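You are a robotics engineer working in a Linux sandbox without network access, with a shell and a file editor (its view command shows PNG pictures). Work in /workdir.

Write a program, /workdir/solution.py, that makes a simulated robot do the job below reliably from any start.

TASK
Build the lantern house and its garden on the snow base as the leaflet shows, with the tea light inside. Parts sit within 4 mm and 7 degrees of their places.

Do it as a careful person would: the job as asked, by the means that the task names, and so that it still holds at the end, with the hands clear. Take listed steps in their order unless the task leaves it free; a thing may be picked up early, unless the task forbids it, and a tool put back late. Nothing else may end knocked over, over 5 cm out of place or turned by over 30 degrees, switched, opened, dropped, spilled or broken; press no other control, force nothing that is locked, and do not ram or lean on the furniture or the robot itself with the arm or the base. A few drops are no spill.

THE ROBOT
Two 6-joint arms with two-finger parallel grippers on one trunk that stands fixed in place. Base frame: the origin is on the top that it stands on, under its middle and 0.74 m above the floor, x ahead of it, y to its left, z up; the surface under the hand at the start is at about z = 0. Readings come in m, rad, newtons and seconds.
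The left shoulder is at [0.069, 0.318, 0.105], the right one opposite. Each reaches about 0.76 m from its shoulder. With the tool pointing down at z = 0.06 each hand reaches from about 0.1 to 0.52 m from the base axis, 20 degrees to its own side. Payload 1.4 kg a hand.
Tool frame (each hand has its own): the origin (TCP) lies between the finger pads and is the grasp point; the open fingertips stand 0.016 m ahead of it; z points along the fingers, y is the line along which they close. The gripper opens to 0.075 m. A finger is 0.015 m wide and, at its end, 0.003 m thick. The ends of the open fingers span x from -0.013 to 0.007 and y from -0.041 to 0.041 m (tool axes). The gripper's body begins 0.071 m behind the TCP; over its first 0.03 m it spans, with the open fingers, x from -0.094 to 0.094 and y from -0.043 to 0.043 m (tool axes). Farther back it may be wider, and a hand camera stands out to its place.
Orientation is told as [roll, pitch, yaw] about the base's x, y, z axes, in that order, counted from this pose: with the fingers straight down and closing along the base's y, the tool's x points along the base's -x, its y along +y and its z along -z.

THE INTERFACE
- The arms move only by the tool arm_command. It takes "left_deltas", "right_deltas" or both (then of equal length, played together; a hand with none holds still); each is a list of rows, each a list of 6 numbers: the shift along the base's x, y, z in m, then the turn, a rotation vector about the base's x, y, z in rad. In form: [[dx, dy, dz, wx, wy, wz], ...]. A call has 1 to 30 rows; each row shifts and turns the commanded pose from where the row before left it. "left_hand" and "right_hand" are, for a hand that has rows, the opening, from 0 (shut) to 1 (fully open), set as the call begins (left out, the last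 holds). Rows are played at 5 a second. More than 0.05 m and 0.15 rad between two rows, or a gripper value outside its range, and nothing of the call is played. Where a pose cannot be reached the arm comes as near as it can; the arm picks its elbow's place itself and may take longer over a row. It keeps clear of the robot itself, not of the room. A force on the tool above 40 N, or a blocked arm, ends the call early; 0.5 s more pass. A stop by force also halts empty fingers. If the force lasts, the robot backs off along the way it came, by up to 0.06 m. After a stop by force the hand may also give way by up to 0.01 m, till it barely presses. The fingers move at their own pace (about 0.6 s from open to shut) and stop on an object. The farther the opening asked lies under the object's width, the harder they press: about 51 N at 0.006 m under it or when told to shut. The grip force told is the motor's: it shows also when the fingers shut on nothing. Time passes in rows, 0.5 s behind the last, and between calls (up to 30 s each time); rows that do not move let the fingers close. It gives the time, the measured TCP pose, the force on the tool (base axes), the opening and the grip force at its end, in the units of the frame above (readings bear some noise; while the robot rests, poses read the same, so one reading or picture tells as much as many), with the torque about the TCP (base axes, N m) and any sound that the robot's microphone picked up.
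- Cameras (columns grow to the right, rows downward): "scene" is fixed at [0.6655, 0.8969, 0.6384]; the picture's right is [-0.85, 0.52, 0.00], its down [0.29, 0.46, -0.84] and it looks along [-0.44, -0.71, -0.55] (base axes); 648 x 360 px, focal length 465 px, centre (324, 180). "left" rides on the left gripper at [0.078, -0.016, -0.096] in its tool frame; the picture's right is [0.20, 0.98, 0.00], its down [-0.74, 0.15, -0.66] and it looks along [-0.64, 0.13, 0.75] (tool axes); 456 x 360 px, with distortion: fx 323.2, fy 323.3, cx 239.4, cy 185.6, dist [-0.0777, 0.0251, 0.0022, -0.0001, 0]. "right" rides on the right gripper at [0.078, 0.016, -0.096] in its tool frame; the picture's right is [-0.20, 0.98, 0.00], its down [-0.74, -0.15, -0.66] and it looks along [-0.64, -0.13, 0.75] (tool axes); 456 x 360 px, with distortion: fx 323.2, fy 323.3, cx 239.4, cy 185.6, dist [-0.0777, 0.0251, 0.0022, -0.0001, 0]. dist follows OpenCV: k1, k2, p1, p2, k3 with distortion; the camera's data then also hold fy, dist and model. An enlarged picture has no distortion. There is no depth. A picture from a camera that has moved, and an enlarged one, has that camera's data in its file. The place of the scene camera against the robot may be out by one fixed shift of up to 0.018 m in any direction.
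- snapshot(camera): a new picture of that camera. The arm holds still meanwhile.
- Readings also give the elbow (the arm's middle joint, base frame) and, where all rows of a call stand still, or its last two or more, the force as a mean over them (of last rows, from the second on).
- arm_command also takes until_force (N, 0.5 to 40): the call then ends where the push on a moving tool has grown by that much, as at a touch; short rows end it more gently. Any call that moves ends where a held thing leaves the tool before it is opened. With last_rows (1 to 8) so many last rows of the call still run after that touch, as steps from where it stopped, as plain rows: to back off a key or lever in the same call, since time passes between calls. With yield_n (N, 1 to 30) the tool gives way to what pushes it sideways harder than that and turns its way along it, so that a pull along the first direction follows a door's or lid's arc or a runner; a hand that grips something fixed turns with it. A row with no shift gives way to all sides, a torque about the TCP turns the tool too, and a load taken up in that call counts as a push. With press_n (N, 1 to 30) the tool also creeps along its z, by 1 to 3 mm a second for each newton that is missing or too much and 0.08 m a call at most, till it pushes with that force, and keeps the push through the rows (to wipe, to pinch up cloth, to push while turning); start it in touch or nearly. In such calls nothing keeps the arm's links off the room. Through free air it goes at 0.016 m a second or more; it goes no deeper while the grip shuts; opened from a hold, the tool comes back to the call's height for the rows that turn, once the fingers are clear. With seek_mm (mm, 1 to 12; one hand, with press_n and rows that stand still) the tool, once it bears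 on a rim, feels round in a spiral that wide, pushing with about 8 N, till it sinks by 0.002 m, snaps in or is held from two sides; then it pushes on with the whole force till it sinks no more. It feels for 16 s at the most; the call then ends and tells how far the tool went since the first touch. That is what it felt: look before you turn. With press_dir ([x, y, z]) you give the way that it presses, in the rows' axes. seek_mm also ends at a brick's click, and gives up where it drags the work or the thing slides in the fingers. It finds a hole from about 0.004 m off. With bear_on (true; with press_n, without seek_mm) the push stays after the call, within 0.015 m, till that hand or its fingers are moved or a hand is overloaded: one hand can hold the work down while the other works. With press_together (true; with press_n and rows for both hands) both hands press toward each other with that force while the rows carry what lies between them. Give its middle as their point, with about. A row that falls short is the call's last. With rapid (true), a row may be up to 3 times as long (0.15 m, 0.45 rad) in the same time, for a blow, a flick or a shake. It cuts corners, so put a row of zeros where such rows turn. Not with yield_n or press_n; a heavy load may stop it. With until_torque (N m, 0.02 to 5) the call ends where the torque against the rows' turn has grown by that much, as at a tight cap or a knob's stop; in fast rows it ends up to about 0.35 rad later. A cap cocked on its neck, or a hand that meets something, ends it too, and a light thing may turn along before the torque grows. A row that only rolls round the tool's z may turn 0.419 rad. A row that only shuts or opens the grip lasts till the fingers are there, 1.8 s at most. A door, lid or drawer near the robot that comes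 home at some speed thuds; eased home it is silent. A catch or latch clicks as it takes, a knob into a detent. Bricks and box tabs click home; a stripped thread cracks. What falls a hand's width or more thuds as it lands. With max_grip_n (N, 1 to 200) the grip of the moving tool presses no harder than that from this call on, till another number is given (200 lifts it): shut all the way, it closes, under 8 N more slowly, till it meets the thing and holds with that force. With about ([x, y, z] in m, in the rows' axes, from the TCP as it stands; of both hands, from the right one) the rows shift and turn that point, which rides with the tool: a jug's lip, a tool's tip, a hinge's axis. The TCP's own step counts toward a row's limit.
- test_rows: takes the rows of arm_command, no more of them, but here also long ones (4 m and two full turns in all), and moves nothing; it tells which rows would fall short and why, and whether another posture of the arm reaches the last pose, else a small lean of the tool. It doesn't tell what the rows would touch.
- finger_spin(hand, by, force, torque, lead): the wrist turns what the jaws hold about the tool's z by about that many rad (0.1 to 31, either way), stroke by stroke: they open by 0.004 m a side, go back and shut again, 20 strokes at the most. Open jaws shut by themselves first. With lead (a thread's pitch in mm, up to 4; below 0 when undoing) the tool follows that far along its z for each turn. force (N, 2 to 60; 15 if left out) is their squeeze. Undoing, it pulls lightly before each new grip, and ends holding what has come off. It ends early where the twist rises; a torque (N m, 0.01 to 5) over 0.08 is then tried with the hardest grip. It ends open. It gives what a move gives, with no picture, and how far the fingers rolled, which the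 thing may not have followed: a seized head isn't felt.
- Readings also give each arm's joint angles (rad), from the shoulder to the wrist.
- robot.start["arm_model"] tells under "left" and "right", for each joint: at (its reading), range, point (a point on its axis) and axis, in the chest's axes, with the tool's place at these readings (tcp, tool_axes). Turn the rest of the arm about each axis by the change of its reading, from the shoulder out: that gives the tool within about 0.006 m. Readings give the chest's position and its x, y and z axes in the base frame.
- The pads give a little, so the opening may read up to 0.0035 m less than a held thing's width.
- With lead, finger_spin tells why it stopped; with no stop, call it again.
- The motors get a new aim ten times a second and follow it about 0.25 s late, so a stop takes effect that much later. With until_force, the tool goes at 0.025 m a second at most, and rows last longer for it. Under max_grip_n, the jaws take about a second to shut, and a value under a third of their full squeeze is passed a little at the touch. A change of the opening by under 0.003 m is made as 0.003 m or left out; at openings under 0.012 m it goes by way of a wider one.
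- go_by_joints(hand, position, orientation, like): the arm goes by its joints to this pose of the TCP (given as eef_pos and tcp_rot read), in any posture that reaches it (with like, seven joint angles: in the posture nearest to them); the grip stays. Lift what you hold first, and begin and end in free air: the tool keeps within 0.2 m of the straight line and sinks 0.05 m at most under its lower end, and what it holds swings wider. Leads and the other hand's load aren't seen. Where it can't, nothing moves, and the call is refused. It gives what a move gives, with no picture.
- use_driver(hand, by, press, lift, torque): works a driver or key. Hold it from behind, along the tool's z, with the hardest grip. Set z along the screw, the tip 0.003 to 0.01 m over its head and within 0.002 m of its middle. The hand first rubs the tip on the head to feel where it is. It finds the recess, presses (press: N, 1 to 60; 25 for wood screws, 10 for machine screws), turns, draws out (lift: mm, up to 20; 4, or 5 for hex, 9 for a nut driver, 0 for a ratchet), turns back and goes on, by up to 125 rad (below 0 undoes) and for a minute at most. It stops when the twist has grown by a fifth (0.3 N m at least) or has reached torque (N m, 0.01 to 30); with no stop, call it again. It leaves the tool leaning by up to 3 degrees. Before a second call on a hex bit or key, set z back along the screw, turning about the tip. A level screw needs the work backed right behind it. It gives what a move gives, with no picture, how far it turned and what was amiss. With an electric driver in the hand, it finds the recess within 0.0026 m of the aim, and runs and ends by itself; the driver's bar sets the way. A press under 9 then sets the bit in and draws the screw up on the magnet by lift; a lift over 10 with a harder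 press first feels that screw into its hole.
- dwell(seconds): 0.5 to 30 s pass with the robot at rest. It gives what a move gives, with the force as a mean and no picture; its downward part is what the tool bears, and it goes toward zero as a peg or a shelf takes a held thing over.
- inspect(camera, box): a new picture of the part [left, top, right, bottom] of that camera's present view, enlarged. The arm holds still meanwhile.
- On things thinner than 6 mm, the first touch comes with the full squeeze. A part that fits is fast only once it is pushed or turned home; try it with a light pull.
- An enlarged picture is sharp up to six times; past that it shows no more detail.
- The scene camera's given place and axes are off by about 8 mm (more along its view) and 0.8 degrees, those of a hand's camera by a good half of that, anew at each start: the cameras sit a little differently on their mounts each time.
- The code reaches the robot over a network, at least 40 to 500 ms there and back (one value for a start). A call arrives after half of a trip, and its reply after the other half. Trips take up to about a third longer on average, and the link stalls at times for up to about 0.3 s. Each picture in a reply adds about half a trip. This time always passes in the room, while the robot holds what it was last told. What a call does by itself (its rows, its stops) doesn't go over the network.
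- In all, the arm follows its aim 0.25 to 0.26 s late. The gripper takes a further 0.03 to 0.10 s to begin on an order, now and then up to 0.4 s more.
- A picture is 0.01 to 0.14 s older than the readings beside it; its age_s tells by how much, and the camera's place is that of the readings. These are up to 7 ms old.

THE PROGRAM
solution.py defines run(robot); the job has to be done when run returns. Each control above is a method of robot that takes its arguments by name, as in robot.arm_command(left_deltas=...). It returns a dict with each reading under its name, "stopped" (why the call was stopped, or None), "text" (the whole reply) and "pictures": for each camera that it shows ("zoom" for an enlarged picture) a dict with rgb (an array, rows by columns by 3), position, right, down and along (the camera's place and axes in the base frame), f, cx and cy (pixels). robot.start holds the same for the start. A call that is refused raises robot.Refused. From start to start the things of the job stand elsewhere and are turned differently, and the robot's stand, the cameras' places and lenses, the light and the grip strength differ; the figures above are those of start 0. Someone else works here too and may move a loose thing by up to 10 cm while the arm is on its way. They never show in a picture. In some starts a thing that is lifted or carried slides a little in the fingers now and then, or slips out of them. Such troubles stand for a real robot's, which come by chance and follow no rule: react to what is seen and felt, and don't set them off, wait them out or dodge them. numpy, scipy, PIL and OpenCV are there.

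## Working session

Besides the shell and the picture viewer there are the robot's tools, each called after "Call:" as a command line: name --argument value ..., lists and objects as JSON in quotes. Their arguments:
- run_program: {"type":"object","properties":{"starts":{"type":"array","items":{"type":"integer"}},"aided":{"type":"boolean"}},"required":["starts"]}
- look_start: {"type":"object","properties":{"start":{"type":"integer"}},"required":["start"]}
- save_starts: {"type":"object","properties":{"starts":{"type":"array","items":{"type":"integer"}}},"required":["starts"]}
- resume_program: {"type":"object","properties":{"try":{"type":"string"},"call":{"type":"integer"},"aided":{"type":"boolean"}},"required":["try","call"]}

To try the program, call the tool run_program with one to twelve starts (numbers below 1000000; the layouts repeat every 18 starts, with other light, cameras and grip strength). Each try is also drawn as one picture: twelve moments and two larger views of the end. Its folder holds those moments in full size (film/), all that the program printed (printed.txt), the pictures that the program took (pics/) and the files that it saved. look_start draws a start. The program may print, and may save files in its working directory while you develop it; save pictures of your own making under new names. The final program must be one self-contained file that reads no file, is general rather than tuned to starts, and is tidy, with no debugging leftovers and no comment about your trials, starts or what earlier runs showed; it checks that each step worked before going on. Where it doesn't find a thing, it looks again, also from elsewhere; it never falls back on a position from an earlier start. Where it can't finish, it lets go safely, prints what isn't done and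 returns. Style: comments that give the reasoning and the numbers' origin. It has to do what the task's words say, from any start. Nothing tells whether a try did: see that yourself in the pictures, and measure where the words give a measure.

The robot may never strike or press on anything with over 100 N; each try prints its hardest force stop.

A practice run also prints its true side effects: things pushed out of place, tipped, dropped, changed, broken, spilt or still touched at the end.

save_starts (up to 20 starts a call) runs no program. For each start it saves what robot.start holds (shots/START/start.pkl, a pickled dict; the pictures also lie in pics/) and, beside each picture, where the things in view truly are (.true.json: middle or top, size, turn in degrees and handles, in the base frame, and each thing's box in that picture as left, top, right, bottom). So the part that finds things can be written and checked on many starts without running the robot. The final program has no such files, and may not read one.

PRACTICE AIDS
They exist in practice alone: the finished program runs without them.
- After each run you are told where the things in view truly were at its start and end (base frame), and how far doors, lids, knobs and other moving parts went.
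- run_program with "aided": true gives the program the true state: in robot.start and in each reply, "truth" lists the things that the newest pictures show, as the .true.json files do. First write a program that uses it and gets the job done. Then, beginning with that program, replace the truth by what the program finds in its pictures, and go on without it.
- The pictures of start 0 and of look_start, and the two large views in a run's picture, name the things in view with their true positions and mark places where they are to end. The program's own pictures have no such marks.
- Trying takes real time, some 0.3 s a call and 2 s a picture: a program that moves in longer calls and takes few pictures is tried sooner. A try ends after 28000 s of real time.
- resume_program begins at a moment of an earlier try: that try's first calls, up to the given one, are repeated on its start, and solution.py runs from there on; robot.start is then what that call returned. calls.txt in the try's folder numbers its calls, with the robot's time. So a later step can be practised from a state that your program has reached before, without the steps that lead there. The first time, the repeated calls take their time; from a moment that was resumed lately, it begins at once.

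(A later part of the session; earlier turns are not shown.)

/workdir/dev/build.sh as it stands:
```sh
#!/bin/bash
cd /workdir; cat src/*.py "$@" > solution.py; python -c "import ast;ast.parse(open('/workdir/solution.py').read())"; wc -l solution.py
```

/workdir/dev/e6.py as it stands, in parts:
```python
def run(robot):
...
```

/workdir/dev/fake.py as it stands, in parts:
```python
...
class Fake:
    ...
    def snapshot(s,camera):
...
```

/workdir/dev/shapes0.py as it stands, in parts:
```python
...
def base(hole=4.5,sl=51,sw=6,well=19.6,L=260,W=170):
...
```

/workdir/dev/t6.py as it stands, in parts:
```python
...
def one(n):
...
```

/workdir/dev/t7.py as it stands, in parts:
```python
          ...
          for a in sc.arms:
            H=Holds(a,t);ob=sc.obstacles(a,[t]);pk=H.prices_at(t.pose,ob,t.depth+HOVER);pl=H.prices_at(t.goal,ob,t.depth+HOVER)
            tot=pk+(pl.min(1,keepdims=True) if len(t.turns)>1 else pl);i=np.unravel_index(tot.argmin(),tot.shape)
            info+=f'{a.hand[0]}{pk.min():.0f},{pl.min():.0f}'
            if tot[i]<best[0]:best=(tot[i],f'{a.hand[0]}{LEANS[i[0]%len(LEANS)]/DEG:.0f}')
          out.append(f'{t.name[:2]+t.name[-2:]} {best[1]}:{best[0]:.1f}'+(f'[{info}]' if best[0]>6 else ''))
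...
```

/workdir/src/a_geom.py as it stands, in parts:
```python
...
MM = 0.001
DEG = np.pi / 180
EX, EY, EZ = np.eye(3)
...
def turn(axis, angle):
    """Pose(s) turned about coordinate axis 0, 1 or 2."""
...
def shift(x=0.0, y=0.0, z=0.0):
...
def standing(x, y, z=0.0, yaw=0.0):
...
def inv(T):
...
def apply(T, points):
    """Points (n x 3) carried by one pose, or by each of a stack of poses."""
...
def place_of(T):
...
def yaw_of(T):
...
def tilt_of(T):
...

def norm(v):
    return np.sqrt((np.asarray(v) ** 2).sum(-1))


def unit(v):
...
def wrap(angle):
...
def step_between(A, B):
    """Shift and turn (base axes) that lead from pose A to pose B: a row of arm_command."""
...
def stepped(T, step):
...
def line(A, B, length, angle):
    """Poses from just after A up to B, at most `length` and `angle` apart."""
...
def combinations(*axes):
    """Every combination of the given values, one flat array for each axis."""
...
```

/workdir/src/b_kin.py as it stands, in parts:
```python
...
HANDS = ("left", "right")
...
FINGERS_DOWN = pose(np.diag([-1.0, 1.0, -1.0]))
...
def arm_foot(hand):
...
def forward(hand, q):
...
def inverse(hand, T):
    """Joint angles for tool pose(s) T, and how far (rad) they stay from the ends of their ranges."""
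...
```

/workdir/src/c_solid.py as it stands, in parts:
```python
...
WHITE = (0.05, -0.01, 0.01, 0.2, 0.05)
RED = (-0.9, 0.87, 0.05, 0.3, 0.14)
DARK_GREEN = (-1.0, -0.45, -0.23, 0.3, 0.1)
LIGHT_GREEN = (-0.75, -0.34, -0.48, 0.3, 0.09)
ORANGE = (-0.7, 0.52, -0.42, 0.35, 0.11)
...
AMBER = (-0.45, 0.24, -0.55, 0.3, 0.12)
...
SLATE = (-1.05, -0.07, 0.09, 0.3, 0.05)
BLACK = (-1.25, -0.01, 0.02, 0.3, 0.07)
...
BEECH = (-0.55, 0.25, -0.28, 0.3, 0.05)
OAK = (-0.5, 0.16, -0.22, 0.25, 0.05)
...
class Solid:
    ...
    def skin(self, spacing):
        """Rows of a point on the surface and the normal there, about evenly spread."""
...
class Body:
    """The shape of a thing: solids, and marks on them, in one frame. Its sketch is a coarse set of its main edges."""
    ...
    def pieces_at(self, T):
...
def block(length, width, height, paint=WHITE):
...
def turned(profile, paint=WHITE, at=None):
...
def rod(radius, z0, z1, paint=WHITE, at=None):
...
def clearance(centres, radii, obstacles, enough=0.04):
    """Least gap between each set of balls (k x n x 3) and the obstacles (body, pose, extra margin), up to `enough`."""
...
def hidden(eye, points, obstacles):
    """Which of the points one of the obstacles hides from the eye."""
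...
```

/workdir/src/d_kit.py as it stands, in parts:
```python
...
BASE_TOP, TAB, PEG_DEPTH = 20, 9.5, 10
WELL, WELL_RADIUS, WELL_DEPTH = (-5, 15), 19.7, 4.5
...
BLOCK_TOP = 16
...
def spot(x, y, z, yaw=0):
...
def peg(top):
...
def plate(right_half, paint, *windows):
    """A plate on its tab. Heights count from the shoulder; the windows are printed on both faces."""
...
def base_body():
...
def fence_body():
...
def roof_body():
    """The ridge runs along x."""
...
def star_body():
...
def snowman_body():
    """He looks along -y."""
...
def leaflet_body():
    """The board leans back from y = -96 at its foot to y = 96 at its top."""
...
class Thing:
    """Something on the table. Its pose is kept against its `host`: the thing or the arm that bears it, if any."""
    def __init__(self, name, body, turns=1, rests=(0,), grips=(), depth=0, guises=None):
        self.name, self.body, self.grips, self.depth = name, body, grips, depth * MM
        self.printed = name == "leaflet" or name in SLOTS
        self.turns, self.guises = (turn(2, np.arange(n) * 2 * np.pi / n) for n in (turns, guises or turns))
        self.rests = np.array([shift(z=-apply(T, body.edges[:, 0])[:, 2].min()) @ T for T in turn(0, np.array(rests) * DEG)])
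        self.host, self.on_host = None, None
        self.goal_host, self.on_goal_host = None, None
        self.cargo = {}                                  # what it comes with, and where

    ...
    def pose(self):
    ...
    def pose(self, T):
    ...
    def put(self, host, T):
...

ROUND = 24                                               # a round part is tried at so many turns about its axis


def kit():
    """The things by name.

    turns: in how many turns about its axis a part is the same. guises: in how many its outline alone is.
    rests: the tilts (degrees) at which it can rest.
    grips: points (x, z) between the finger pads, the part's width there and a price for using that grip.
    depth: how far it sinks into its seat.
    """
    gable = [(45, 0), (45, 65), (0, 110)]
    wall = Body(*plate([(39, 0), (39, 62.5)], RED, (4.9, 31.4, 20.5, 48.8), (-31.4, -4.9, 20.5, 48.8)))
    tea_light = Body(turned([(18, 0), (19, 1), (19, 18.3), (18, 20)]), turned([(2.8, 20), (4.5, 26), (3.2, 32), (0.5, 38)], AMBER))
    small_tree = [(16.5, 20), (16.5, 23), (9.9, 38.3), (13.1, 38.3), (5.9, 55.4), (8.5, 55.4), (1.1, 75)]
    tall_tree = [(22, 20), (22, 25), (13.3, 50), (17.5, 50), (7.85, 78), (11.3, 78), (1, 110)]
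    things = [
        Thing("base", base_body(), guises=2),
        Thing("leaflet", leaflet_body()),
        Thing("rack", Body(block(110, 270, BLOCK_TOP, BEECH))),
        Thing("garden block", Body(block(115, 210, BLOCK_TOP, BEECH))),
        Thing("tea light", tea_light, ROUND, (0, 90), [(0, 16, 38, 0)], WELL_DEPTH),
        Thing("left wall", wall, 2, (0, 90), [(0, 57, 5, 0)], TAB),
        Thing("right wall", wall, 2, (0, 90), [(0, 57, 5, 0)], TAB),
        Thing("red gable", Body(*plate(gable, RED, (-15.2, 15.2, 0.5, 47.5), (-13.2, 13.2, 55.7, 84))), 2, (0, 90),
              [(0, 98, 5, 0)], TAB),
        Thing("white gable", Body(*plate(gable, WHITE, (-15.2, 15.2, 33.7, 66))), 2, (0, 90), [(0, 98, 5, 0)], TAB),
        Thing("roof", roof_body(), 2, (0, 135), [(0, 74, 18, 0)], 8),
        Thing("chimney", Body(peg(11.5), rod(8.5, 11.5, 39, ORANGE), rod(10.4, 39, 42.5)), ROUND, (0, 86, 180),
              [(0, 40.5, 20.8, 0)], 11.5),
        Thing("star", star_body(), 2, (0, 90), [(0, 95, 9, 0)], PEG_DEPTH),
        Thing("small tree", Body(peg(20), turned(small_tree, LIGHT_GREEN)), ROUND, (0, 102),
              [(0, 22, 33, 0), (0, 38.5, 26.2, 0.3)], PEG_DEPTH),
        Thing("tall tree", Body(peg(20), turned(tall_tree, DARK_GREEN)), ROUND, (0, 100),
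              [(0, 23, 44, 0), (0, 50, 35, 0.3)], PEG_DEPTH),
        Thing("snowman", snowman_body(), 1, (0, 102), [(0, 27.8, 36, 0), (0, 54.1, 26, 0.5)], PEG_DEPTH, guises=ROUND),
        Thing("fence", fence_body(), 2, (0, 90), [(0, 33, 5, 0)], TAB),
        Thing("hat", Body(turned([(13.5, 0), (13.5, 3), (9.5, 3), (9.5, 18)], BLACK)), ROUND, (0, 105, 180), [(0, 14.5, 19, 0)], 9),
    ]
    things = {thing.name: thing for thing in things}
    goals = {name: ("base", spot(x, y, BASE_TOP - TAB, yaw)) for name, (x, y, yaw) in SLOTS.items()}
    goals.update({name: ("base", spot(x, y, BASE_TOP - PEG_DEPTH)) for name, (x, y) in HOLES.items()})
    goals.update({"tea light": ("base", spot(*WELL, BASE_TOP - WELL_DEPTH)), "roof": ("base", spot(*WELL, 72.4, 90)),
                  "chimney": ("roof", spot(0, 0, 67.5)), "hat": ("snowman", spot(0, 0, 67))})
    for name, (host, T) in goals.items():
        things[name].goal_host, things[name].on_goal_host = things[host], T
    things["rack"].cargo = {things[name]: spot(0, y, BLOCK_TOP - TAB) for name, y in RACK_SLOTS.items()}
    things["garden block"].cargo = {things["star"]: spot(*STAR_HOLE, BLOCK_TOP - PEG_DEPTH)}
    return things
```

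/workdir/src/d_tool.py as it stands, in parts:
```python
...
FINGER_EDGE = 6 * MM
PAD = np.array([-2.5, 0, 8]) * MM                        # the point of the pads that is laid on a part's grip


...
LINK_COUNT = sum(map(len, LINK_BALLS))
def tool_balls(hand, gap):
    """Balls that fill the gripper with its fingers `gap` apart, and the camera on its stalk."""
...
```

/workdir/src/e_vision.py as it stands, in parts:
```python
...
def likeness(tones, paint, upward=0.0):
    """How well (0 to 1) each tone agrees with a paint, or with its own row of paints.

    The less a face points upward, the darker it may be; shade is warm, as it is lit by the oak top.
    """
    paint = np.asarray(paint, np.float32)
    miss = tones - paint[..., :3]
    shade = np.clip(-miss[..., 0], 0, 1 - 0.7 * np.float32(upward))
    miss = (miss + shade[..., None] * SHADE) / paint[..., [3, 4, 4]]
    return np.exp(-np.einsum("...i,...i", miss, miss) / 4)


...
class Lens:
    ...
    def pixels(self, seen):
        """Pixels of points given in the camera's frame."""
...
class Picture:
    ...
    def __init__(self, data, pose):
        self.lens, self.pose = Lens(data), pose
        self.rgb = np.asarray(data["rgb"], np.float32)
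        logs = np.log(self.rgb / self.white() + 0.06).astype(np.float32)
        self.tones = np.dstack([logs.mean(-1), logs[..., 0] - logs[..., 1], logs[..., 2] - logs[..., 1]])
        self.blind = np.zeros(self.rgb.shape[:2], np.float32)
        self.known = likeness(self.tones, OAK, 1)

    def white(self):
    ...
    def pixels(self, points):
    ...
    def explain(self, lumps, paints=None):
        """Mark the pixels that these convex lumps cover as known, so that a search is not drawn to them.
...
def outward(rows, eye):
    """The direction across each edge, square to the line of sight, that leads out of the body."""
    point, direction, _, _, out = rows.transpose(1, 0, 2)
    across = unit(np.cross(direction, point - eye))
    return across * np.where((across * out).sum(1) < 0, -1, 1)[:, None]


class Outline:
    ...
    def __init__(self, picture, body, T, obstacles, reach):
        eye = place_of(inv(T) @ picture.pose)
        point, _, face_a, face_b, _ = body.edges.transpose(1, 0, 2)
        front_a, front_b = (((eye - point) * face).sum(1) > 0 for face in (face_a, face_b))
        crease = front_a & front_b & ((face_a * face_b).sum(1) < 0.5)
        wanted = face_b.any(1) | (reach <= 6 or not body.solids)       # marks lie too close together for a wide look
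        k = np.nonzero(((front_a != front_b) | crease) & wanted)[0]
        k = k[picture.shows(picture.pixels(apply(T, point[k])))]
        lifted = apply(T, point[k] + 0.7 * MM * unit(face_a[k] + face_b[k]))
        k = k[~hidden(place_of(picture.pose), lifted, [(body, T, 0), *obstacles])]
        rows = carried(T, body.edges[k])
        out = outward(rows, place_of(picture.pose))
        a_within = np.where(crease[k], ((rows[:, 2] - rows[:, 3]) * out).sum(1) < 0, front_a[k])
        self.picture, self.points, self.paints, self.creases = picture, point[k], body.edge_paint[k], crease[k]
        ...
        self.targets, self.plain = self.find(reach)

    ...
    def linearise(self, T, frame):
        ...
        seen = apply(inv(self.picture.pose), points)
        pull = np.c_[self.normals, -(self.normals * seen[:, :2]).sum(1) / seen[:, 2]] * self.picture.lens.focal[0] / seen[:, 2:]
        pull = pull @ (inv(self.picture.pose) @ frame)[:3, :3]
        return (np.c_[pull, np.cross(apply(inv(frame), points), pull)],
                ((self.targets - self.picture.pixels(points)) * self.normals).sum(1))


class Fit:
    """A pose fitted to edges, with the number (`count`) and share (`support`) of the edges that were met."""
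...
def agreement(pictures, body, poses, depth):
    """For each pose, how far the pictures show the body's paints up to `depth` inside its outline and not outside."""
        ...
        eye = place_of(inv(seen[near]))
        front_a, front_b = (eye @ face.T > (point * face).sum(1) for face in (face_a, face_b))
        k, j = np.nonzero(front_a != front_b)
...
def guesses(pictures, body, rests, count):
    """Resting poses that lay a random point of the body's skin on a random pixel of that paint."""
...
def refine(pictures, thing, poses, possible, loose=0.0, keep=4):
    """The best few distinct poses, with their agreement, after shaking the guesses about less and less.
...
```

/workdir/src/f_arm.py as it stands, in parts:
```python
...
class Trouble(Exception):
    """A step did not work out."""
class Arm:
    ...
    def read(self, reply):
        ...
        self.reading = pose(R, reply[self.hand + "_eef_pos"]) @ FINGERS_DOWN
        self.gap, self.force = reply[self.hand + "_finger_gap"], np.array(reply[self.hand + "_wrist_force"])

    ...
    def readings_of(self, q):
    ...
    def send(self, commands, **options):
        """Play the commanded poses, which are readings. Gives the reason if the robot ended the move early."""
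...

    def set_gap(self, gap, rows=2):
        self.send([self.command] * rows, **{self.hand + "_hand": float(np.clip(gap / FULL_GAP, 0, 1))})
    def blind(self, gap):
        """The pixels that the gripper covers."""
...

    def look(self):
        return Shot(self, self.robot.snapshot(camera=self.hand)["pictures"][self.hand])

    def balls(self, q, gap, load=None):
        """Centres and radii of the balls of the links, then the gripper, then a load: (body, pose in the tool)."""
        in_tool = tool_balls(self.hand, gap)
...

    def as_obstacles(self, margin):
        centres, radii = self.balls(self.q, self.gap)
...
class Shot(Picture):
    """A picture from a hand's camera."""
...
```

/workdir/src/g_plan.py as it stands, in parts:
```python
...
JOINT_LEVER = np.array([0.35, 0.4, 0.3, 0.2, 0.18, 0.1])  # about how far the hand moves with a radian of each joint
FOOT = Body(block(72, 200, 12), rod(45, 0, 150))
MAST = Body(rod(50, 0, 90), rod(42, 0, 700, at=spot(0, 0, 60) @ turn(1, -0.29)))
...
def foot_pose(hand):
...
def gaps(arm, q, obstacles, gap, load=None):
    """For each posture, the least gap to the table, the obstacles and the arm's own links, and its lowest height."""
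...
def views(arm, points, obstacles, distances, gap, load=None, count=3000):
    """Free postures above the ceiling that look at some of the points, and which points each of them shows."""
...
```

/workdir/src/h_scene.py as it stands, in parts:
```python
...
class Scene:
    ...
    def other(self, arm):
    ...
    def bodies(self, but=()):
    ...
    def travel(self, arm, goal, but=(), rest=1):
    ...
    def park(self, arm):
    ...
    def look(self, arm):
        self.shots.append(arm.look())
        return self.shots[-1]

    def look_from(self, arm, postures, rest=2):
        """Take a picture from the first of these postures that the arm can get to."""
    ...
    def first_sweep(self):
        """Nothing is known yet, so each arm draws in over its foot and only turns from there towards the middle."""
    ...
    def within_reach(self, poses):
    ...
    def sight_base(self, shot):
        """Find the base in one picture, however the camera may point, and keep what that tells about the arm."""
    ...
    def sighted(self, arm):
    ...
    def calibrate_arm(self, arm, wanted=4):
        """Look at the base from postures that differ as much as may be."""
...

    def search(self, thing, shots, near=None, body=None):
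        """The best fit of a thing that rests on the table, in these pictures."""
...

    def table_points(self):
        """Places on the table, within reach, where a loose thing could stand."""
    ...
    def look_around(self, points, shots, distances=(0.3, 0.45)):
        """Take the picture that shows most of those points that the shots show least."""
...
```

```bash
cd /workdir/dev; python - <<'E'
p='/workdir/src/d_kit.py';s=open(p).read()
a=s.index("ROUND = 24");b=s.index("    things = {thing.name")
s=s[:a]+'''ROUND = 24                                               # a round part is tried at so many turns about its axis


def grip(z, width, price=0.0, x=0, tips=8, turn_by=0):
    """The fingers close on a point (x, z) of the part, along its y unless turned, and reach `tips` beyond it."""
    return spot(x, 0, z, turn_by), width * MM, tips * MM, price


def kit():
    """The things by name, the parts in the leaflet's order.

    turns: in how many turns about its axis a part is the same. guises: in how many its outline alone is.
    rests: the tilts (degrees) at which it can rest. depth: how far it sinks into its seat.
    """
    gable = [(45, 0), (45, 65), (0, 110)]
    wall = Body(*plate([(39, 0), (39, 62.5)], RED, (4.9, 31.4, 20.5, 48.8), (-31.4, -4.9, 20.5, 48.8)))
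    tea_light = Body(turned([(18, 0), (19, 1), (19, 18.3), (18, 20)]), turned([(2.8, 20), (4.5, 26), (3.2, 32), (0.5, 38)], AMBER))
    small_tree = [(16.5, 20), (16.5, 23), (9.9, 38.3), (13.1, 38.3), (5.9, 55.4), (8.5, 55.4), (1.1, 75)]
    tall_tree = [(22, 20), (22, 25), (13.3, 50), (17.5, 50), (7.85, 78), (11.3, 78), (1, 110)]
    wall_grips = [grip(52, 5)]
    gable_grips = [grip(95, 5), grip(78, 5, 0.2), grip(62, 5, 0.5, 25)]
    things = [
        Thing("base", base_body(), guises=2),
        Thing("leaflet", leaflet_body()),
        Thing("rack", Body(block(110, 270, BLOCK_TOP, BEECH))),
        Thing("garden block", Body(block(115, 210, BLOCK_TOP, BEECH))),
        Thing("tea light", tea_light, ROUND, (0, 90), [grip(14, 38, tips=6)], WELL_DEPTH),
        Thing("left wall", wall, 2, (0, 90), wall_grips, TAB),
        Thing("right wall", wall, 2, (0, 90), wall_grips, TAB),
        Thing("red gable", Body(*plate(gable, RED, (-15.2, 15.2, 0.5, 47.5), (-13.2, 13.2, 55.7, 84))), 2, (0, 90), gable_grips, TAB),
        Thing("white gable", Body(*plate(gable, WHITE, (-15.2, 15.2, 33.7, 66))), 2, (0, 90), gable_grips, TAB),
        Thing("roof", roof_body(), 2, (0, 135), [grip(72, 18)], 8),
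        Thing("chimney", Body(peg(11.5), rod(8.5, 11.5, 39, ORANGE), rod(10.4, 39, 42.5)), ROUND, (0, 86, 180),
              [grip(40.5, 20.8)], 11.5),
        Thing("star", star_body(), 2, (0, 90), [grip(95, 9), grip(60, 8, 1), grip(60, 8, 1.5, turn_by=90)], PEG_DEPTH),
        Thing("small tree", Body(peg(20), turned(small_tree, LIGHT_GREEN)), ROUND, (0, 102),
              [grip(22, 33), grip(38.5, 26.2, 0.5), grip(38.5, 26.2, 2, tips=4)], PEG_DEPTH),
        Thing("tall tree", Body(peg(20), turned(tall_tree, DARK_GREEN)), ROUND, (0, 100),
              [grip(23, 44), grip(50, 35, 0.5), grip(50, 35, 2, tips=4)], PEG_DEPTH),
        Thing("snowman", snowman_body(), 1, (0, 102), [grip(27.8, 36), grip(54.1, 26, 0.5), grip(54.1, 26, 2, tips=4)],
              PEG_DEPTH, guises=ROUND),
        Thing("fence", fence_body(), 2, (0, 90), [grip(32, 5), grip(32, 5, 0.5, 15), grip(32, 5, 1, 28)], TAB),
        Thing("hat", Body(turned([(13.5, 0), (13.5, 3), (9.5, 3), (9.5, 18)], BLACK)), ROUND, (0, 105, 180), [grip(14, 19, tips=7)], 9),
    ]
'''+s[b:]
s=s.replace('''    things["rack"].cargo =''','''    things["red gable"].aside, things["white gable"].aside = -8 * MM * EY, 8 * MM * EY
    things["rack"].cargo =''')
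s=s.replace('''        self.cargo = {} ''','''        self.aside = np.zeros(3)                         # it comes down off its place by so much, clear of its neighbours
        self.cargo = {} ''')
open(p,'w').write(s)
p='/workdir/src/d_tool.py';s=open(p).read()
s=s.replace('''PAD = np.array([-2.5, 0, 8]) * MM                        # the point of the pads that is laid on a part's grip
''','''FINGERTIP = np.array([-1.5, 0, 16]) * MM                 # the middle of the pads, drawn out to the tips' level
''')
open(p,'w').write(s)
E
cat > /workdir/src/i_grasp.py <<'E'


# ---------------------------------------------------------------- how to hold a part

LEANS = np.arange(-100, 101, 5) * DEG                    # about the closing line; below 0 the camera sinks
SPARE = 0.012                                            # the fingers open this much wider than the part
BACK = 0.05                                              # the hand comes in, and leaves, along the fingers from this far
HOVER = 0.018                                            # a part is carried to and from this height over its seat


def shortfall(value, least, enough):
    """A price that is nil from `enough` on, 1 at `least` and endless below."""
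    return np.where(value < least, np.inf, np.clip((enough - value) / (enough - least), 0, 1) ** 2)


def eased(arm, tools, most):
    """These poses, leant outward by up to `most` where the wrist would otherwise be near its stop."""
    axis = np.cross(unit((place_of(tools) - arm_foot(arm.hand)) * [1, 1, 0]), EZ)
    options = np.stack([stepped(tools, np.concatenate([0 * axis, share * most * axis], -1)) for share in (0, 0.3, 0.6, 1)])
    best = np.minimum(arm.reach(options)[1], 0.15).argmax(0)
    return np.take_along_axis(options, np.array(best)[None, ..., None, None], 0)[0]


def backed(arm, tools, share=1.0):
    return eased(arm, tools @ shift(z=-share * BACK), share * 0.25)


def raised(arm, tools, thing, aside=np.zeros(3)):
    return eased(arm, pose(p=aside + (thing.depth + HOVER) * EZ) @ tools, 0.1)


class Holds:
    """The ways in which an arm can hold a thing: tool poses in the thing's frame, by grip and lean, and by turn."""

    def __init__(self, arm, thing):
        self.arm, self.thing = arm, thing
        frames, self.widths, tips, price = (np.repeat(x, len(LEANS), 0) for x in zip(*thing.grips))
        leans = np.tile(LEANS, len(thing.grips))
        self.tools = thing.guises @ (frames @ turn(1, leans) @ FINGERS_DOWN @ pose(p=tips[:, None] * EZ - FINGERTIP))[:, None]
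        self.prices = np.zeros(self.tools.shape[:2])
        for k, width in enumerate(self.widths):
            balls = tool_balls(arm.hand, width + 2 * MM)
            free = clearance(apply(self.tools[k], balls[:, :3]), balls[:, 3], [(thing.body, np.eye(4), 0)])
            foot = place_of(inv(self.tools[k, 0] @ arm.mount))
            self.prices[k] = price[k] + shortfall(free, 0.3 * MM, 0.6 * MM) + (np.arctan2(norm(foot[:2]), foot[2]) / 0.5) ** 2

    def prices_at(self, T, obstacles, aside=np.zeros(3)):
        """The price of each hold for taking the thing from pose T, or leaving it there."""
        arm, thing, tools = self.arm, self.thing, T @ self.tools
        reach = norm((place_of(tools) - arm_foot(arm.hand))[..., :2])
        prices = self.prices + (np.pi - tilt_of(tools)) ** 2 + (reach / 0.55) ** 4
        rooms, free = np.ones_like(prices), np.ones_like(prices)
        itself = [(thing.body, T, -4 * MM)]
        for way, more in ((lambda x: x, itself), (lambda x: shift(z=thing.depth + 3 * MM) @ x, []),
                          (lambda x: raised(arm, x, thing, aside), []), (lambda x: backed(arm, x, 0.5), itself),
                          (lambda x: backed(arm, x), itself)):
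            for width in np.unique(self.widths):
                k = np.nonzero(np.isfinite(prices) & (rooms > 0.04) & (free > 2 * MM) & (self.widths == width)[:, None])
                if len(k[0]):
                    q, room = arm.reach(way(tools[k]))
                    rooms[k] = np.minimum(rooms[k], room)
                    free[k] = np.minimum(free[k], np.minimum(*gaps(arm, q, obstacles + more, width + SPARE)))
        return prices + 3 * shortfall(rooms, 0.04, 0.3) + 4 * shortfall(free, 2 * MM, 0.01)
E
sed -i 's/H.prices_at(t.pose,ob,t.depth+HOVER)/H.prices_at(t.pose,ob)/; s/H.prices_at(t.goal,ob,t.depth+HOVER)/H.prices_at(t.goal,ob,t.goal_host.pose[:3,:3]@t.aside)/; s/{LEANS\[i\[0\]%len(LEANS)\]\/DEG:.0f}/{"abc"[i[0]\/\/len(LEANS)]}{LEANS[i[0]%len(LEANS)]\/DEG:.0f}/' t7.py; python t7.py
```

```text
0 teht la0:3.4 lell la-10:1.2 rill la-15:1.4 rele lb-25:3.2 whle lb-30:3.8 roof la-20:2.8 chey la-20:2.0 star la-25:4.2 smee lb-5:1.9 taee lb30:4.0 snan la0:0.6 fece la-10:2.6 haat la-5:1.5 9
1 teht ra0:3.3 lell ra-15:1.1 rill ra-15:1.2 rele rb-25:2.7 whle rb-30:3.3 roof ra-15:1.7 chey ra-30:1.2 star ra-20:2.3 smee rb0:1.3 taee rb0:3.1 snan ra0:0.4 fece ra-10:1.7 haat ra0:1.4 9
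2 teht la5:4.3 lell la-15:1.0 rill la-15:1.2 rele lb-25:2.7 whle lb-30:3.6 roof la-15:2.2 chey la-25:1.3 star la20:2.0 smee lb10:1.5 taee lb15:1.5 snan la10:0.5 fece lc5:10.6[l0,2rinf,inf] haat la5:1.6 9
3 teht ra0:3.8 lell la-5:0.8 rill la-5:1.1 rele lb-5:2.1 whle lb-20:3.1 roof la-20:3.2 chey ra-30:1.5 star ra-25:3.3 smee rb15:1.7 taee rb-30:9.2[l10,1r0,7] snan X:inf[linf,1r2,0] fece la40:1.4 haat ra0:1.4 9
4 teht ra10:5.5 lell la-15:1.1 rill la-30:2.0 rele la-20:2.2 whle lb-25:2.8 roof ra-20:2.3 chey ra25:1.5 star ra-20:3.4 smee rb10:1.5 taee rb-5:3.9 snan rb-15:4.5 fece ra-10:2.5 haat ra5:1.4 9
5 teht la0:3.4 lell la-10:1.0 rill la-10:1.0 rele lb-15:2.5 whle la-20:3.0 roof la-15:1.9 chey la-30:1.4 star la-25:3.7 smee lc-65:12.8[l0,1r1,1] taee lb5:2.7 snan rb15:2.7 fece la-10:2.5 haat la-5:1.4 9
6 teht la15:4.6 lell la-5:0.7 rill la-5:0.8 rele la35:1.6 whle la20:1.3 roof la-15:2.1 chey la-30:1.4 star ra-35:5.5 smee rb-20:2.9 taee lb15:1.7 snan ra-45:3.7 fece la35:1.8 haat ra10:1.6 9
7 teht ra0:3.3 lell ra-10:1.1 rill ra-15:1.2 rele rb-25:2.8 whle rb-30:3.5 roof ra-15:2.0 chey ra-30:1.3 star ra-20:2.5 smee rb10:1.6 taee rb0:2.4 snan X:inf[linf,4r3,0] fece ra-10:1.7 haat ra0:1.4 9
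8 teht ra0:3.6 lell ra-15:1.4 rill ra-15:1.5 rele rb-20:2.9 whle rb-25:3.6 roof ra-15:2.2 chey ra-30:1.6 star ra-15:3.1 smee rb10:1.5 taee rb0:2.7 snan ra-5:1.2 fece ra-10:2.0 haat ra0:1.5 8
9 teht ra5:3.6 lell la-5:1.0 rill la-25:1.8 rele lb-15:2.4 whle la-25:3.1 roof la-25:3.4 chey ra-30:1.4 star ra-20:3.9 smee rb15:1.8 taee rb-10:4.2 snan ra5:0.5 fece la-40:2.4 haat ra-5:1.3 9
10 teht ra0:3.5 lell la-15:1.7 rill la-20:2.2 rele lb-10:3.2 whle lb-15:4.4 roof ra-35:3.4 chey ra-30:1.4 star ra-20:3.3 smee rb10:1.4 taee rb-10:4.7 snan ra-40:2.4 fece la-35:4.8 haat ra5:1.5 10
11 teht la0:3.3 lell la-20:1.6 rill la-20:1.8 rele lb-30:3.6 whle lb-40:4.6 roof la-10:2.3 chey la-20:1.8 star la15:2.3 smee lb15:1.5 taee lb20:2.0 snan X:inf[l1,0r0,3] fece la-25:5.0 haat la-5:1.4 10
12 teht ra0:4.4 lell la-5:0.8 rill la-5:0.8 rele lb25:1.8 whle lb20:2.0 roof la-15:2.2 chey ra-30:2.4 star la-40:6.1[l3,1r1,4] smee rb5:1.8 taee lb5:3.1 snan la15:1.1 fece la-10:2.3 haat la0:1.7 10
13 teht la0:3.6 lell la-10:1.0 rill la-10:1.0 rele lb-20:2.8 whle la-25:3.2 roof la-15:2.1 chey la30:2.6 star la0:2.8 smee lb10:1.4 taee lb5:3.0 snan ra10:1.6 fece la-10:2.4 haat ra-20:3.3 10
14 teht ra0:3.4 lell ra-15:1.3 rill ra-20:1.7 rele lb-25:3.6 whle lb-35:5.2 roof ra-15:1.9 chey ra-30:1.3 star ra-20:2.3 smee rb0:1.9 taee ra10:5.6 snan ra25:0.7 fece ra-5:2.4 haat ra0:1.4 9
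15 teht la0:3.6 lell la-5:0.9 rill la-5:1.2 rele lb-5:2.2 whle lb-10:3.5 roof la-20:2.6 chey ra-30:1.7 star ra-30:4.5 smee rb-10:1.8 taee rc-35:11.4[linf,1r1,8] snan ra5:0.4 fece la40:1.5 haat ra10:1.4 9
16 teht la0:3.6 lell la-5:0.9 rill la-5:1.2 rele lb-10:2.3 whle lb-15:3.5 roof la-30:3.0 chey ra-30:2.4 star ra-25:4.3 smee rb15:1.7 taee rc-30:11.0[linf,1r0,8] snan la15:0.7 fece la40:1.4 haat ra5:1.4 10
17 teht ra0:4.0 lell la-5:0.8 rill la-10:1.1 rele lb-10:2.4 whle lb-15:3.6 roof la-25:2.7 chey ra-30:1.7 star ra-25:3.8 smee rb20:2.1 taee lb-50:6.5[l3,1r0,7] snan ra-25:1.8 fece la-25:4.5 haat ra5:1.4 9
```

```bash
cd /workdir/dev; cat > p1.py <<'E'
from t6 import *
import cProfile,pstats
cProfile.run('print(one(3))','/tmp/pr');pstats.Stats('/tmp/pr').sort_stats('cumtime').print_stats(22)
E
OMP_NUM_THREADS=1 python p1.py | cut -c1-150 | tail -27; sed -n 1,12p ../runs/010_start0/calls.txt | cut -c1-250
```

```text
   List reduced from 400 to 22 due to restriction <22>

   ncalls  tottime  percall  cumtime  percall filename:lineno(function)
        1    0.000    0.000   54.252   54.252 {built-in method builtins.exec}
        1    0.001    0.001   54.252   54.252 <string>:1(<module>)
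        1    0.002    0.002   54.251   54.251 /workdir/dev/t6.py:21(one)
        9    0.001    0.000   51.122    5.680 /workdir/dev/t6.py:15(search)
        9    0.234    0.026   35.058    3.895 /workdir/src/e_vision.py:233(refine)
       72    8.483    0.118   33.703    0.468 /workdir/src/e_vision.py:193(agreement)
       36    0.087    0.002   14.834    0.412 /workdir/src/e_vision.py:172(__init__)
     2016    0.311    0.000   12.803    0.006 /workdir/src/e_vision.py:120(__init__)
     3024    2.154    0.001    9.595    0.003 /workdir/src/e_vision.py:208(<genexpr>)
     2016    1.397    0.001    8.030    0.004 /workdir/src/c_solid.py:216(hidden)
     2352    0.084    0.000    6.856    0.003 /workdir/src/e_vision.py:103(news)
     3024    1.448    0.000    6.167    0.002 /workdir/src/e_vision.py:110(outward)
   162500    6.146    0.000    6.146    0.000 {method 'reduce' of 'numpy.ufunc' objects}
     8126    4.655    0.001    6.090    0.001 /workdir/src/e_vision.py:10(likeness)
    20720    3.077    0.000    5.702    0.000 /workdir/src/e_vision.py:46(pixels)
   102502    0.061    0.000    5.288    0.000 {method 'sum' of 'numpy.ndarray' objects}
    24640    0.097    0.000    4.995    0.000 /workdir/src/c_solid.py:150(distance)
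    44373    3.960    0.000    4.565    0.000 /workdir/src/c_solid.py:73(distance)
    10142    3.980    0.000    3.980    0.000 {built-in method numpy._core._multiarray_umath.c_einsum}
    18144    0.466    0.000    3.831    0.000 /workdir/src/e_vision.py:22(sample)


1 7.3 s arm_command
2 8.7 s arm_command
3 14.0 s arm_command
4 15.2 s arm_command
5 15.2 s snapshot
6 17.9 s arm_command
7 17.9 s snapshot
8 20.6 s arm_command
9 20.6 s snapshot
10 23.2 s arm_command
11 23.3 s snapshot
12 29.9 s arm_command
```

```bash
cd /workdir/dev; python - <<'E'
p='/workdir/src/a_geom.py';s=open(p).read()
s=s.replace('''def norm(v):
    return np.sqrt((np.asarray(v) ** 2).sum(-1))''','''def dot(a, b):
    return np.einsum("...i,...i", a, b)


def norm(v):
    return np.sqrt(dot(v, v))''')
open(p,'w').write(s)
p='/workdir/src/e_vision.py';s=open(p).read()
s=s.replace('np.exp(-np.einsum("...i,...i", miss, miss) / 4)','np.exp(-dot(miss, miss) / 4)').replace("(across * out).sum(1) < 0","dot(across, out) < 0")
s=s.replace("(((eye - point) * face).sum(1) > 0 for","(dot(eye - point, face) > 0 for").replace("((face_a * face_b).sum(1) < 0.5)","(dot(face_a, face_b) < 0.5)")
s=s.replace("((rows[:, 2] - rows[:, 3]) * out).sum(1) < 0","dot(rows[:, 2] - rows[:, 3], out) < 0").replace("(eye @ face.T > (point * face).sum(1) for","(eye @ face.T > dot(point, face) for")
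s=s.replace("-(self.normals * seen[:, :2]).sum(1) / seen[:, 2]]","-dot(self.normals, seen[:, :2]) / seen[:, 2]]")
s=s.replace("""        return (np.c_[pull, np.cross(apply(inv(frame), points), pull)],
                ((self.targets - self.picture.pixels(points)) * self.normals).sum(1))""","""        return np.c_[pull, np.cross(apply(inv(frame), points), pull)], dot(self.targets - self.picture.pixels(points), self.normals)""")
s=s.replace("""        self.known = likeness(self.tones, OAK, 1)
""","""        self.table = likeness(self.tones, OAK, 1)
        self.known = self.table.copy()
""")
open(p,'w').write(s)

p='/workdir/src/f_arm.py';s=open(p).read()
s=s.replace('''    def set_gap(self''','''    def glide(self, T, stride=0.008, rest=1, **options):
        """Move the tool straight to T. The command stays as far ahead of the tool as it now is."""
        path = forward(self.hand, self.readings_of(inverse(self.hand, line(self.pose, T, stride, 5 * stride))[0]))
        commands = stepped(path, step_between(self.reading, self.command))
        return self.send([*commands] + [commands[-1]] * rest, **options)

    def settle(self, T, point, within):
        """Friction leaves the joints behind their command: ask again till this point of the tool is where it should be."""
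        for _ in range(6):
            if norm(apply(T, point[None]) - apply(self.pose, point[None])) < within:
                return
            self.glide(T, 0.004)

    def set_gap(self''')
s=s.replace('''    def look(self):
        return Shot(self, self.robot.snapshot(camera=self.hand)["pictures"][self.hand])
''','''    def look(self):
        reply = self.robot.snapshot(camera=self.hand)
        self.read(reply)
        return Shot(self, reply["pictures"][self.hand])
''')
s=s.replace('''    def as_obstacles(self''','''    def lumps(self):
        centres, radii = self.balls(self.q, self.gap)
        cube = np.stack(combinations(*[[-0.8, 0.8]] * 3), 1)
        return list(centres[:LINK_COUNT, None] + radii[:LINK_COUNT, None, None] * cube)

    def as_obstacles(self''')
open(p,'w').write(s)

p='/workdir/src/h_scene.py';s=open(p).read()
s=s.replace('''        self.shots.append(arm.look())
        return self.shots[-1]
''','''        shot = arm.look()
        fixed = [(MAST, np.eye(4))] + [(FOOT, foot_pose(hand)) for hand in HANDS]
        lumps = [apply(T, lump) for body, T in fixed for lump in body.lumps]
        shot.robot_lumps = lumps + arm.lumps() + self.other(arm).lumps()
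        self.shots.append(shot)
        return shot
''')
a=s.index("    def search(self");b=s.index("    def table_points")
s=s[:a]+'''    def search(self, thing, shots, near=None):
        """The likeliest pose of a thing that rests on the table, with what it bears, and how well the pictures bear it out."""
        def possible(T):
            return self.within_reach(T) if near is None else norm((place_of(T) - place_of(near))[:, :2]) < thing.body.radius + 0.03

        borne = [t for t in self.things.values() if t.host is thing and t.found]
        for shot in shots:
            shot.known = shot.table.copy()
            shot.explain(shot.robot_lumps, (BLACK, SLATE, WHITE))
            for t in self.things.values():
                if t.found and t is not thing and t not in borne:
                    shot.explain([apply(t.pose, lump) for lump in t.body.lumps], None if t.printed else t.body.paints)
        sought = thing
        if thing.cargo:
            pieces = [piece for t, T in thing.cargo.items() for piece in t.body.pieces_at(T)]
            sought = Thing(thing.name, Body(*thing.body.pieces, *pieces), guises=2)
        poses = refine(shots, sought, guesses(shots, sought.body, sought.rests, 3000), possible, keep=3)[0]
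        if len(sought.guises) == 2 > len(sought.turns):
            poses = (poses[:2, None] @ sought.guises).reshape(-1, 4, 4)
        best = None, 0
        for T in poses:
            fit = Fit(sought.body, T, shots, [0.02, 0.02, 0.002, 0.01, 0.01, 0.2], reaches=(8, 6, 4, 3), obstacles=self.bodies([thing, *borne]))
            score = fit.support * agreement(shots, sought.body, fit.pose[None], 0.1 * sought.body.radius)[0]
            if score > best[1]:
                best = fit.pose, score
        return best

    def look_at(self, thing, T, arms=None, towards=None):
        """A close, slanting picture of the thing if it has pose T, by a short way from the posture `towards`."""
        points = apply(T, thing.body.skin[::len(thing.body.skin) // 40 + 1, 0])
        distances = np.array([0.17, 0.27]) + 1.3 * thing.body.radius
        options = []
        for arm in arms or self.arms:
            q, shown = views(arm, points, self.obstacles(arm), distances, arm.gap, count=8000)
            eyes = place_of(forward(arm.hand, q) @ arm.mount)
            for k, eye in enumerate(eyes):
                shown[k] &= ~hidden(eye, points, self.bodies([thing, *thing.cargo]))
            way = norm((q - (arm.q if towards is None else towards)) * JOINT_LEVER)
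            steep = np.abs(unit(eyes - points.mean(0))[:, 2] - 0.8)
            options += [(price, arm, posture) for price, posture in zip(way + 2 * steep - 2 * shown.mean(1), q)]
        for _, arm, posture in sorted(options, key=lambda option: option[0])[:4]:
            shot = self.look_from(arm, [posture])
            if shot:
                return shot

    def find(self, thing, first):
        """Search the pictures from number `first` on, and make sure of the best guess from near by."""
        T, score = self.search(thing, self.shots[first:])
        shot = score > 0.02 and self.look_at(thing, T)
        if shot:
            T0, s0 = T, score
            T, score = self.search(thing, [shot], T)
            print("find", thing.name, round(s0, 2), round(score, 2), T is not None and (place_of(T) - place_of(T0)).round(3))
            if score > 0.12:
                thing.put(None, T)
                for t, on_thing in thing.cargo.items():
                    t.put(thing, T @ on_thing)
        return thing.found

    def take_stock(self, things, first=0):
        for _ in range(10):
            if not any([self.find(thing, first) for thing in things if not thing.found]):
                self.look_around(self.table_points(), self.shots[first:])
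            if all(thing.found for thing in things):
                return

    def survey(self):
        self.first_sweep()
        for shot in self.shots:
            self.sight_base(shot)
        if not self.base.found:
            raise Trouble("the base is nowhere to be seen")
        self.leaflet.pose = self.search(self.leaflet, [shot for shot in self.shots if self.sighted(shot.arm)])[0]
        for arm in self.arms:
            self.calibrate_arm(arm)
        order = ("rack", "garden block", "roof", "tall tree", "small tree", "tea light", "snowman", "chimney", "hat")
        self.take_stock([self.things[name] for name in order])

    def track(self, thing, shot, doubt, frame=None):
        """Fit a thing near where it is thought to be; `doubt` is in mm and degrees, about its foot unless a frame is given."""
        doubt = np.array(doubt) * np.repeat([MM, DEG], 3)
        frame = pose(p=place_of(thing.pose)) if frame is None else frame
        offsets = np.array([(0, 0), (1, 0), (-1, 0), (0, 1), (0, -1)]) * 1.5 * doubt[0]
        starts = shot.pose @ shift(*offsets.T) @ inv(shot.pose) @ thing.pose
        fits = [Fit(thing.body, thing.pose, [shot], doubt, frame, (8, 6, 4, 3, 2), self.bodies([thing]), T) for T in starts]
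        fit = max(fits, key=lambda fit: fit.count * fit.support)
        d = step_between(frame, fit.pose @ inv(thing.pose) @ frame)
        print("   track", thing.name, round(fit.support, 2), fit.count, (d[:3] / MM).round(1), (d[3:] / DEG).round(1))
        shot.fits = getattr(shot, "fits", []) + [(thing.name, fit.pose, fit.support)]
        if fit.support > 0.3 and fit.count > 15:
            thing.pose = fit.pose
            return True
        return False

'''+s[b:]
open(p,'w').write(s)

p='/workdir/src/i_grasp.py';s=open(p).read()
a=s.index("    def prices_at(")
s=s[:a]+'''    def prices_at(self, T, obstacles, aside=np.zeros(3)):
        return station_prices(self.arm, self.thing, T, T @ self.tools, self.widths, self.prices, obstacles, aside)


def station_prices(arm, thing, T, tools, widths, prices, obstacles, aside):
    """Add to these prices what it costs to take the thing from pose T with each tool pose, or to leave it there."""
    reach = norm((place_of(tools) - arm_foot(arm.hand))[..., :2])
    prices = prices + (np.pi - tilt_of(tools)) ** 2 + (reach / 0.55) ** 4
    rooms, free = np.ones_like(prices), np.ones_like(prices)
    itself = [(thing.body, T, -4 * MM)]
    for way, more in ((lambda x: x, []), (lambda x: shift(z=thing.depth + 3 * MM) @ x, []),
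                      (lambda x: raised(arm, x, thing, aside), []), (lambda x: backed(arm, x, 0.5), itself),
                      (lambda x: backed(arm, x), itself)):
        for width in np.unique(widths):
            k = np.nonzero(np.isfinite(prices) & (rooms > 0.04) & (free > 2 * MM) & (widths == width)[:, None])
            if len(k[0]):
                q, room = arm.reach(way(tools[k]))
                rooms[k] = np.minimum(rooms[k], room)
                free[k] = np.minimum(free[k], np.minimum(*gaps(arm, q, obstacles + more, width + SPARE)))
    return prices + 3 * shortfall(rooms, 0.04, 0.3) + 4 * shortfall(free, 2 * MM, 0.01)
'''
open(p,'w').write(s)
E
cat > /workdir/src/j_job.py <<'E'


# ---------------------------------------------------------------- building

class Job(Scene):
    def aside(self, thing):
        return thing.goal_host.pose[:3, :3] @ thing.aside

    def plan(self, thing, arms):
        """The cheapest arm and hold (tool pose in the thing, width) that serve both to take the thing and to seat it."""
        best = np.inf, None, None, None
        for arm in arms:
            holds, obstacles = Holds(arm, thing), self.obstacles(arm, [thing])
            leaving = holds.prices_at(thing.goal, obstacles, self.aside(thing))
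            prices = holds.prices_at(thing.pose, obstacles) + (leaving.min(1, keepdims=True) if len(thing.turns) > 1 else leaving)
            k = np.unravel_index(prices.argmin(), prices.shape)
            if prices[k] < best[0]:
                best = prices[k], arm, holds.tools[k], holds.widths[k[0]]
                info = k[0] // len(LEANS), round(LEANS[k[0] % len(LEANS)] / DEG)
        if best[1] is None:
            raise Trouble(f"no hold on the {thing.name}")
        print("  plan", best[1].hand, round(best[0], 1), info)
        return best[1:]

    def sight(self, thing, shot):
        leaning = 4 if thing.host else 0.7
        if not shot or not self.track(thing, shot, [4, 4, 2, leaning, leaning, 5]):
            raise Trouble(f"the {thing.name} is not where it was")

    def take(self, thing):
        arm, hold, width = self.plan(thing, self.arms)
        self.sight(thing, self.look_at(thing, thing.pose, [arm], arm.reach(backed(arm, thing.pose @ hold))[0]))
        arm, hold, width = self.plan(thing, [arm])
        arm.set_gap(width + SPARE)
        self.travel(arm, arm.reach(backed(arm, thing.pose @ hold))[0], rest=2)
        self.sight(thing, self.look(arm))
        tool = thing.pose @ hold
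        arm.glide(backed(arm, tool, 0.5))
        arm.glide(tool, 0.005)
        arm.settle(tool, FINGERTIP, 0.8 * MM)
        print("  at grip", (step_between(np.eye(4), inv(tool) @ arm.pose) * np.repeat([1 / MM, 1 / DEG], 3)).round(1))
        arm.set_gap(0, 4)
        print("  gap", round(arm.gap / MM, 1), width / MM)
        if not max(width - 5 * MM, 0.7 * MM) < arm.gap < width + 3 * MM:
            raise Trouble(f"the fingers missed the {thing.name}")
        arm.load, thing.host, thing.on_host = thing, arm, inv(hold)
        arm.glide(shift(z=thing.depth + 3 * MM) @ arm.pose, 0.004, rest=0)
        arm.glide(raised(arm, tool, thing))
        self.sight_load(arm, self.look(arm))
        return arm, width

    def sight_load(self, arm, shot):
        if not self.track(arm.load, shot, [2, 0.7, 2, 1, 3, 1], arm.pose):
            raise Trouble(f"the {arm.load.name} is not seen in the hand")

    def sight_seat(self, thing, shot):
        self.track(self.base, shot, [3, 3, 1.5, 0.3, 0.3, 0.7], pose(p=place_of(thing.goal)))
        if thing.goal_host is not self.base:
            self.track(thing.goal_host, shot, [1, 1, 0.7, 1.5, 1.5, 1])

    def seat(self, arm, thing, width):
        holds = thing.turns @ inv(thing.on_host)
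        prices = station_prices(arm, thing, thing.goal, (thing.goal @ holds)[None], np.array([width]), 0,
                                self.obstacles(arm), self.aside(thing))[0]
        if not np.isfinite(prices.min()):
            raise Trouble(f"the {thing.name} cannot be seated as it is held")
        guise = thing.turns[prices.argmin()]

        def tool(height):
            return shift(z=height) @ thing.goal @ guise @ inv(thing.on_host)

        def off():
            return (place_of(inv(thing.goal) @ thing.pose) / MM).round(1)

        self.travel(arm, arm.reach(raised(arm, tool(0), thing, self.aside(thing)))[0], rest=2)
        for height in (thing.depth + 5 * MM, thing.depth + 2 * MM):
            shot = self.look(arm)
            self.sight_load(arm, shot)
            self.sight_seat(thing, shot)
            arm.glide(tool(height), 0.004)
            print("  over", off(), end="")
            arm.settle(tool(height), place_of(thing.on_host), 0.5 * MM)
            print(off())
        arm.glide(tool(thing.depth - 5 * MM), 0.002)
        print("  down", off(), arm.force, self.robot.last[arm.hand + "_wrist_force"])
        arm.send([arm.command], press_n=8, seek_mm=4, press_dir=[0, 0, -1])
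        print("  seek", off(), self.robot.last["stopped"], self.robot.brief())
        self.sight_load(arm, self.look(arm))
        print("  seen", off())
        arm.set_gap(width + SPARE, 3)
        arm.load = None
        thing.put(thing.goal_host, thing.goal @ guise)
        start = arm.pose
        arm.glide(backed(arm, start, 0.5), 0.005, rest=0)
        arm.glide(backed(arm, start))
        shot = self.look(arm)
        self.sight_seat(thing, shot)
        self.track(thing, shot, [3, 3, 5, 3, 3, 3])
        thing.put(thing.goal_host, thing.goal @ guise)

    def build(self):
        self.survey()
        for thing in self.things.values():
            if thing.grips:
                print(thing.name, self.robot.n)
                arm, width = self.take(thing)
                self.seat(arm, thing, width)
                self.robot.judge(self, thing)
        for arm in self.arms:
            self.park(arm)
E
cat > common.py <<'E'


import pickle, time, traceback
np.set_printoptions(precision=4,suppress=True,linewidth=170,legacy='1.25')
NAMES={'snow base':'base','battery tea light':'tea light','red door gable':'red gable','white back gable':'white gable','picket fence':'fence','grey roof':'roof','orange chimney':'chimney','tall fir tree':'tall tree','small fir tree':'small tree','wooden snowman':'snowman','star post':'star','black top hat':'hat','garden block':'garden block','wall block':'rack','lantern house leaflet':'leaflet','side wall':'wall'}
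def pack(s): return (s.rgb.astype(np.uint8),s.lens.focal,s.lens.centre,s.lens.distortion,s.pose,s.blind.astype(np.uint8),s.arm.hand,s.q,s.gap,s.reading,getattr(s,'fits',[]))
class Spy:
    def __init__(s,robot): s.r=robot;s.start=robot.start;s.Refused=robot.Refused;s.truth={};s.n=0;s.log=[];s.note(robot.start)
    def note(s,r):
        for x in r.get('truth',[]):
            k=NAMES.get(x['name'],x['name'])
            s.truth[k]=[y for y in r['truth'] if y['name']==x['name']]
    def brief(s): return [l for l in s.last['text'].splitlines() if not l.startswith(('left','right','time','chest'))]
    def judge(s,sc,thing):
        try:
            b=s.truth['base'][0];B=standing(*b['centre'][:2],0,b['yaw']*DEG);G=B@inv(sc.base.pose)@thing.goal
            g=apply(G,(thing.body.middle*[0,0,1])[None])[0]
            x=min(s.truth['wall' if 'wall' in thing.name else thing.name],key=lambda x:norm(x['centre']-g))
            print('  TRUE',((x['centre']-g)@B[:3,:3]/MM).round(),'foot',x['foot_top_z'][0],'tilt',x['tilt'],'yaw',round(wrap(x['yaw']*DEG-yaw_of(G))/DEG),'base',b['centre'][:2],b['yaw'])
        except KeyError: pass
    def __getattr__(s,k):
        def f(**kw):
            r=getattr(s.r,k)(**kw);s.note(r);s.last=r;s.n+=1
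            s.log.append((k,kw,{a:b for a,b in r.items() if a!='pictures'}))
            if k=='arm_command' and 'seek_mm' not in kw and (r['stopped'] or 'reach' in r['text']):print('  !',s.n,r['stopped'],[l[:200] for l in r['text'].splitlines() if 'reach' in l])
            return r
        return f
E
cat > e7.py <<'E'
def run(robot):
    robot=Spy(robot);t=time.process_time();sc=Job(robot);sc.robot=robot
    try: sc.build()
    except Trouble as e: print('TROUBLE',e)
    except Exception: print(traceback.format_exc()[-700:])
    print('cpu',round(time.process_time()-t),'calls',robot.n,'pics',len(sc.shots))
    pickle.dump(([pack(s) for s in sc.shots],robot.log,{k:t.pose for k,t in sc.things.items() if t.found},[(a.errors,a.nominal_mount) for a in sc.arms]),open('out.pkl','wb'))
E
cd ..; dev/build.sh dev/common.py dev/e7.py
```

```text
1634 solution.py
```

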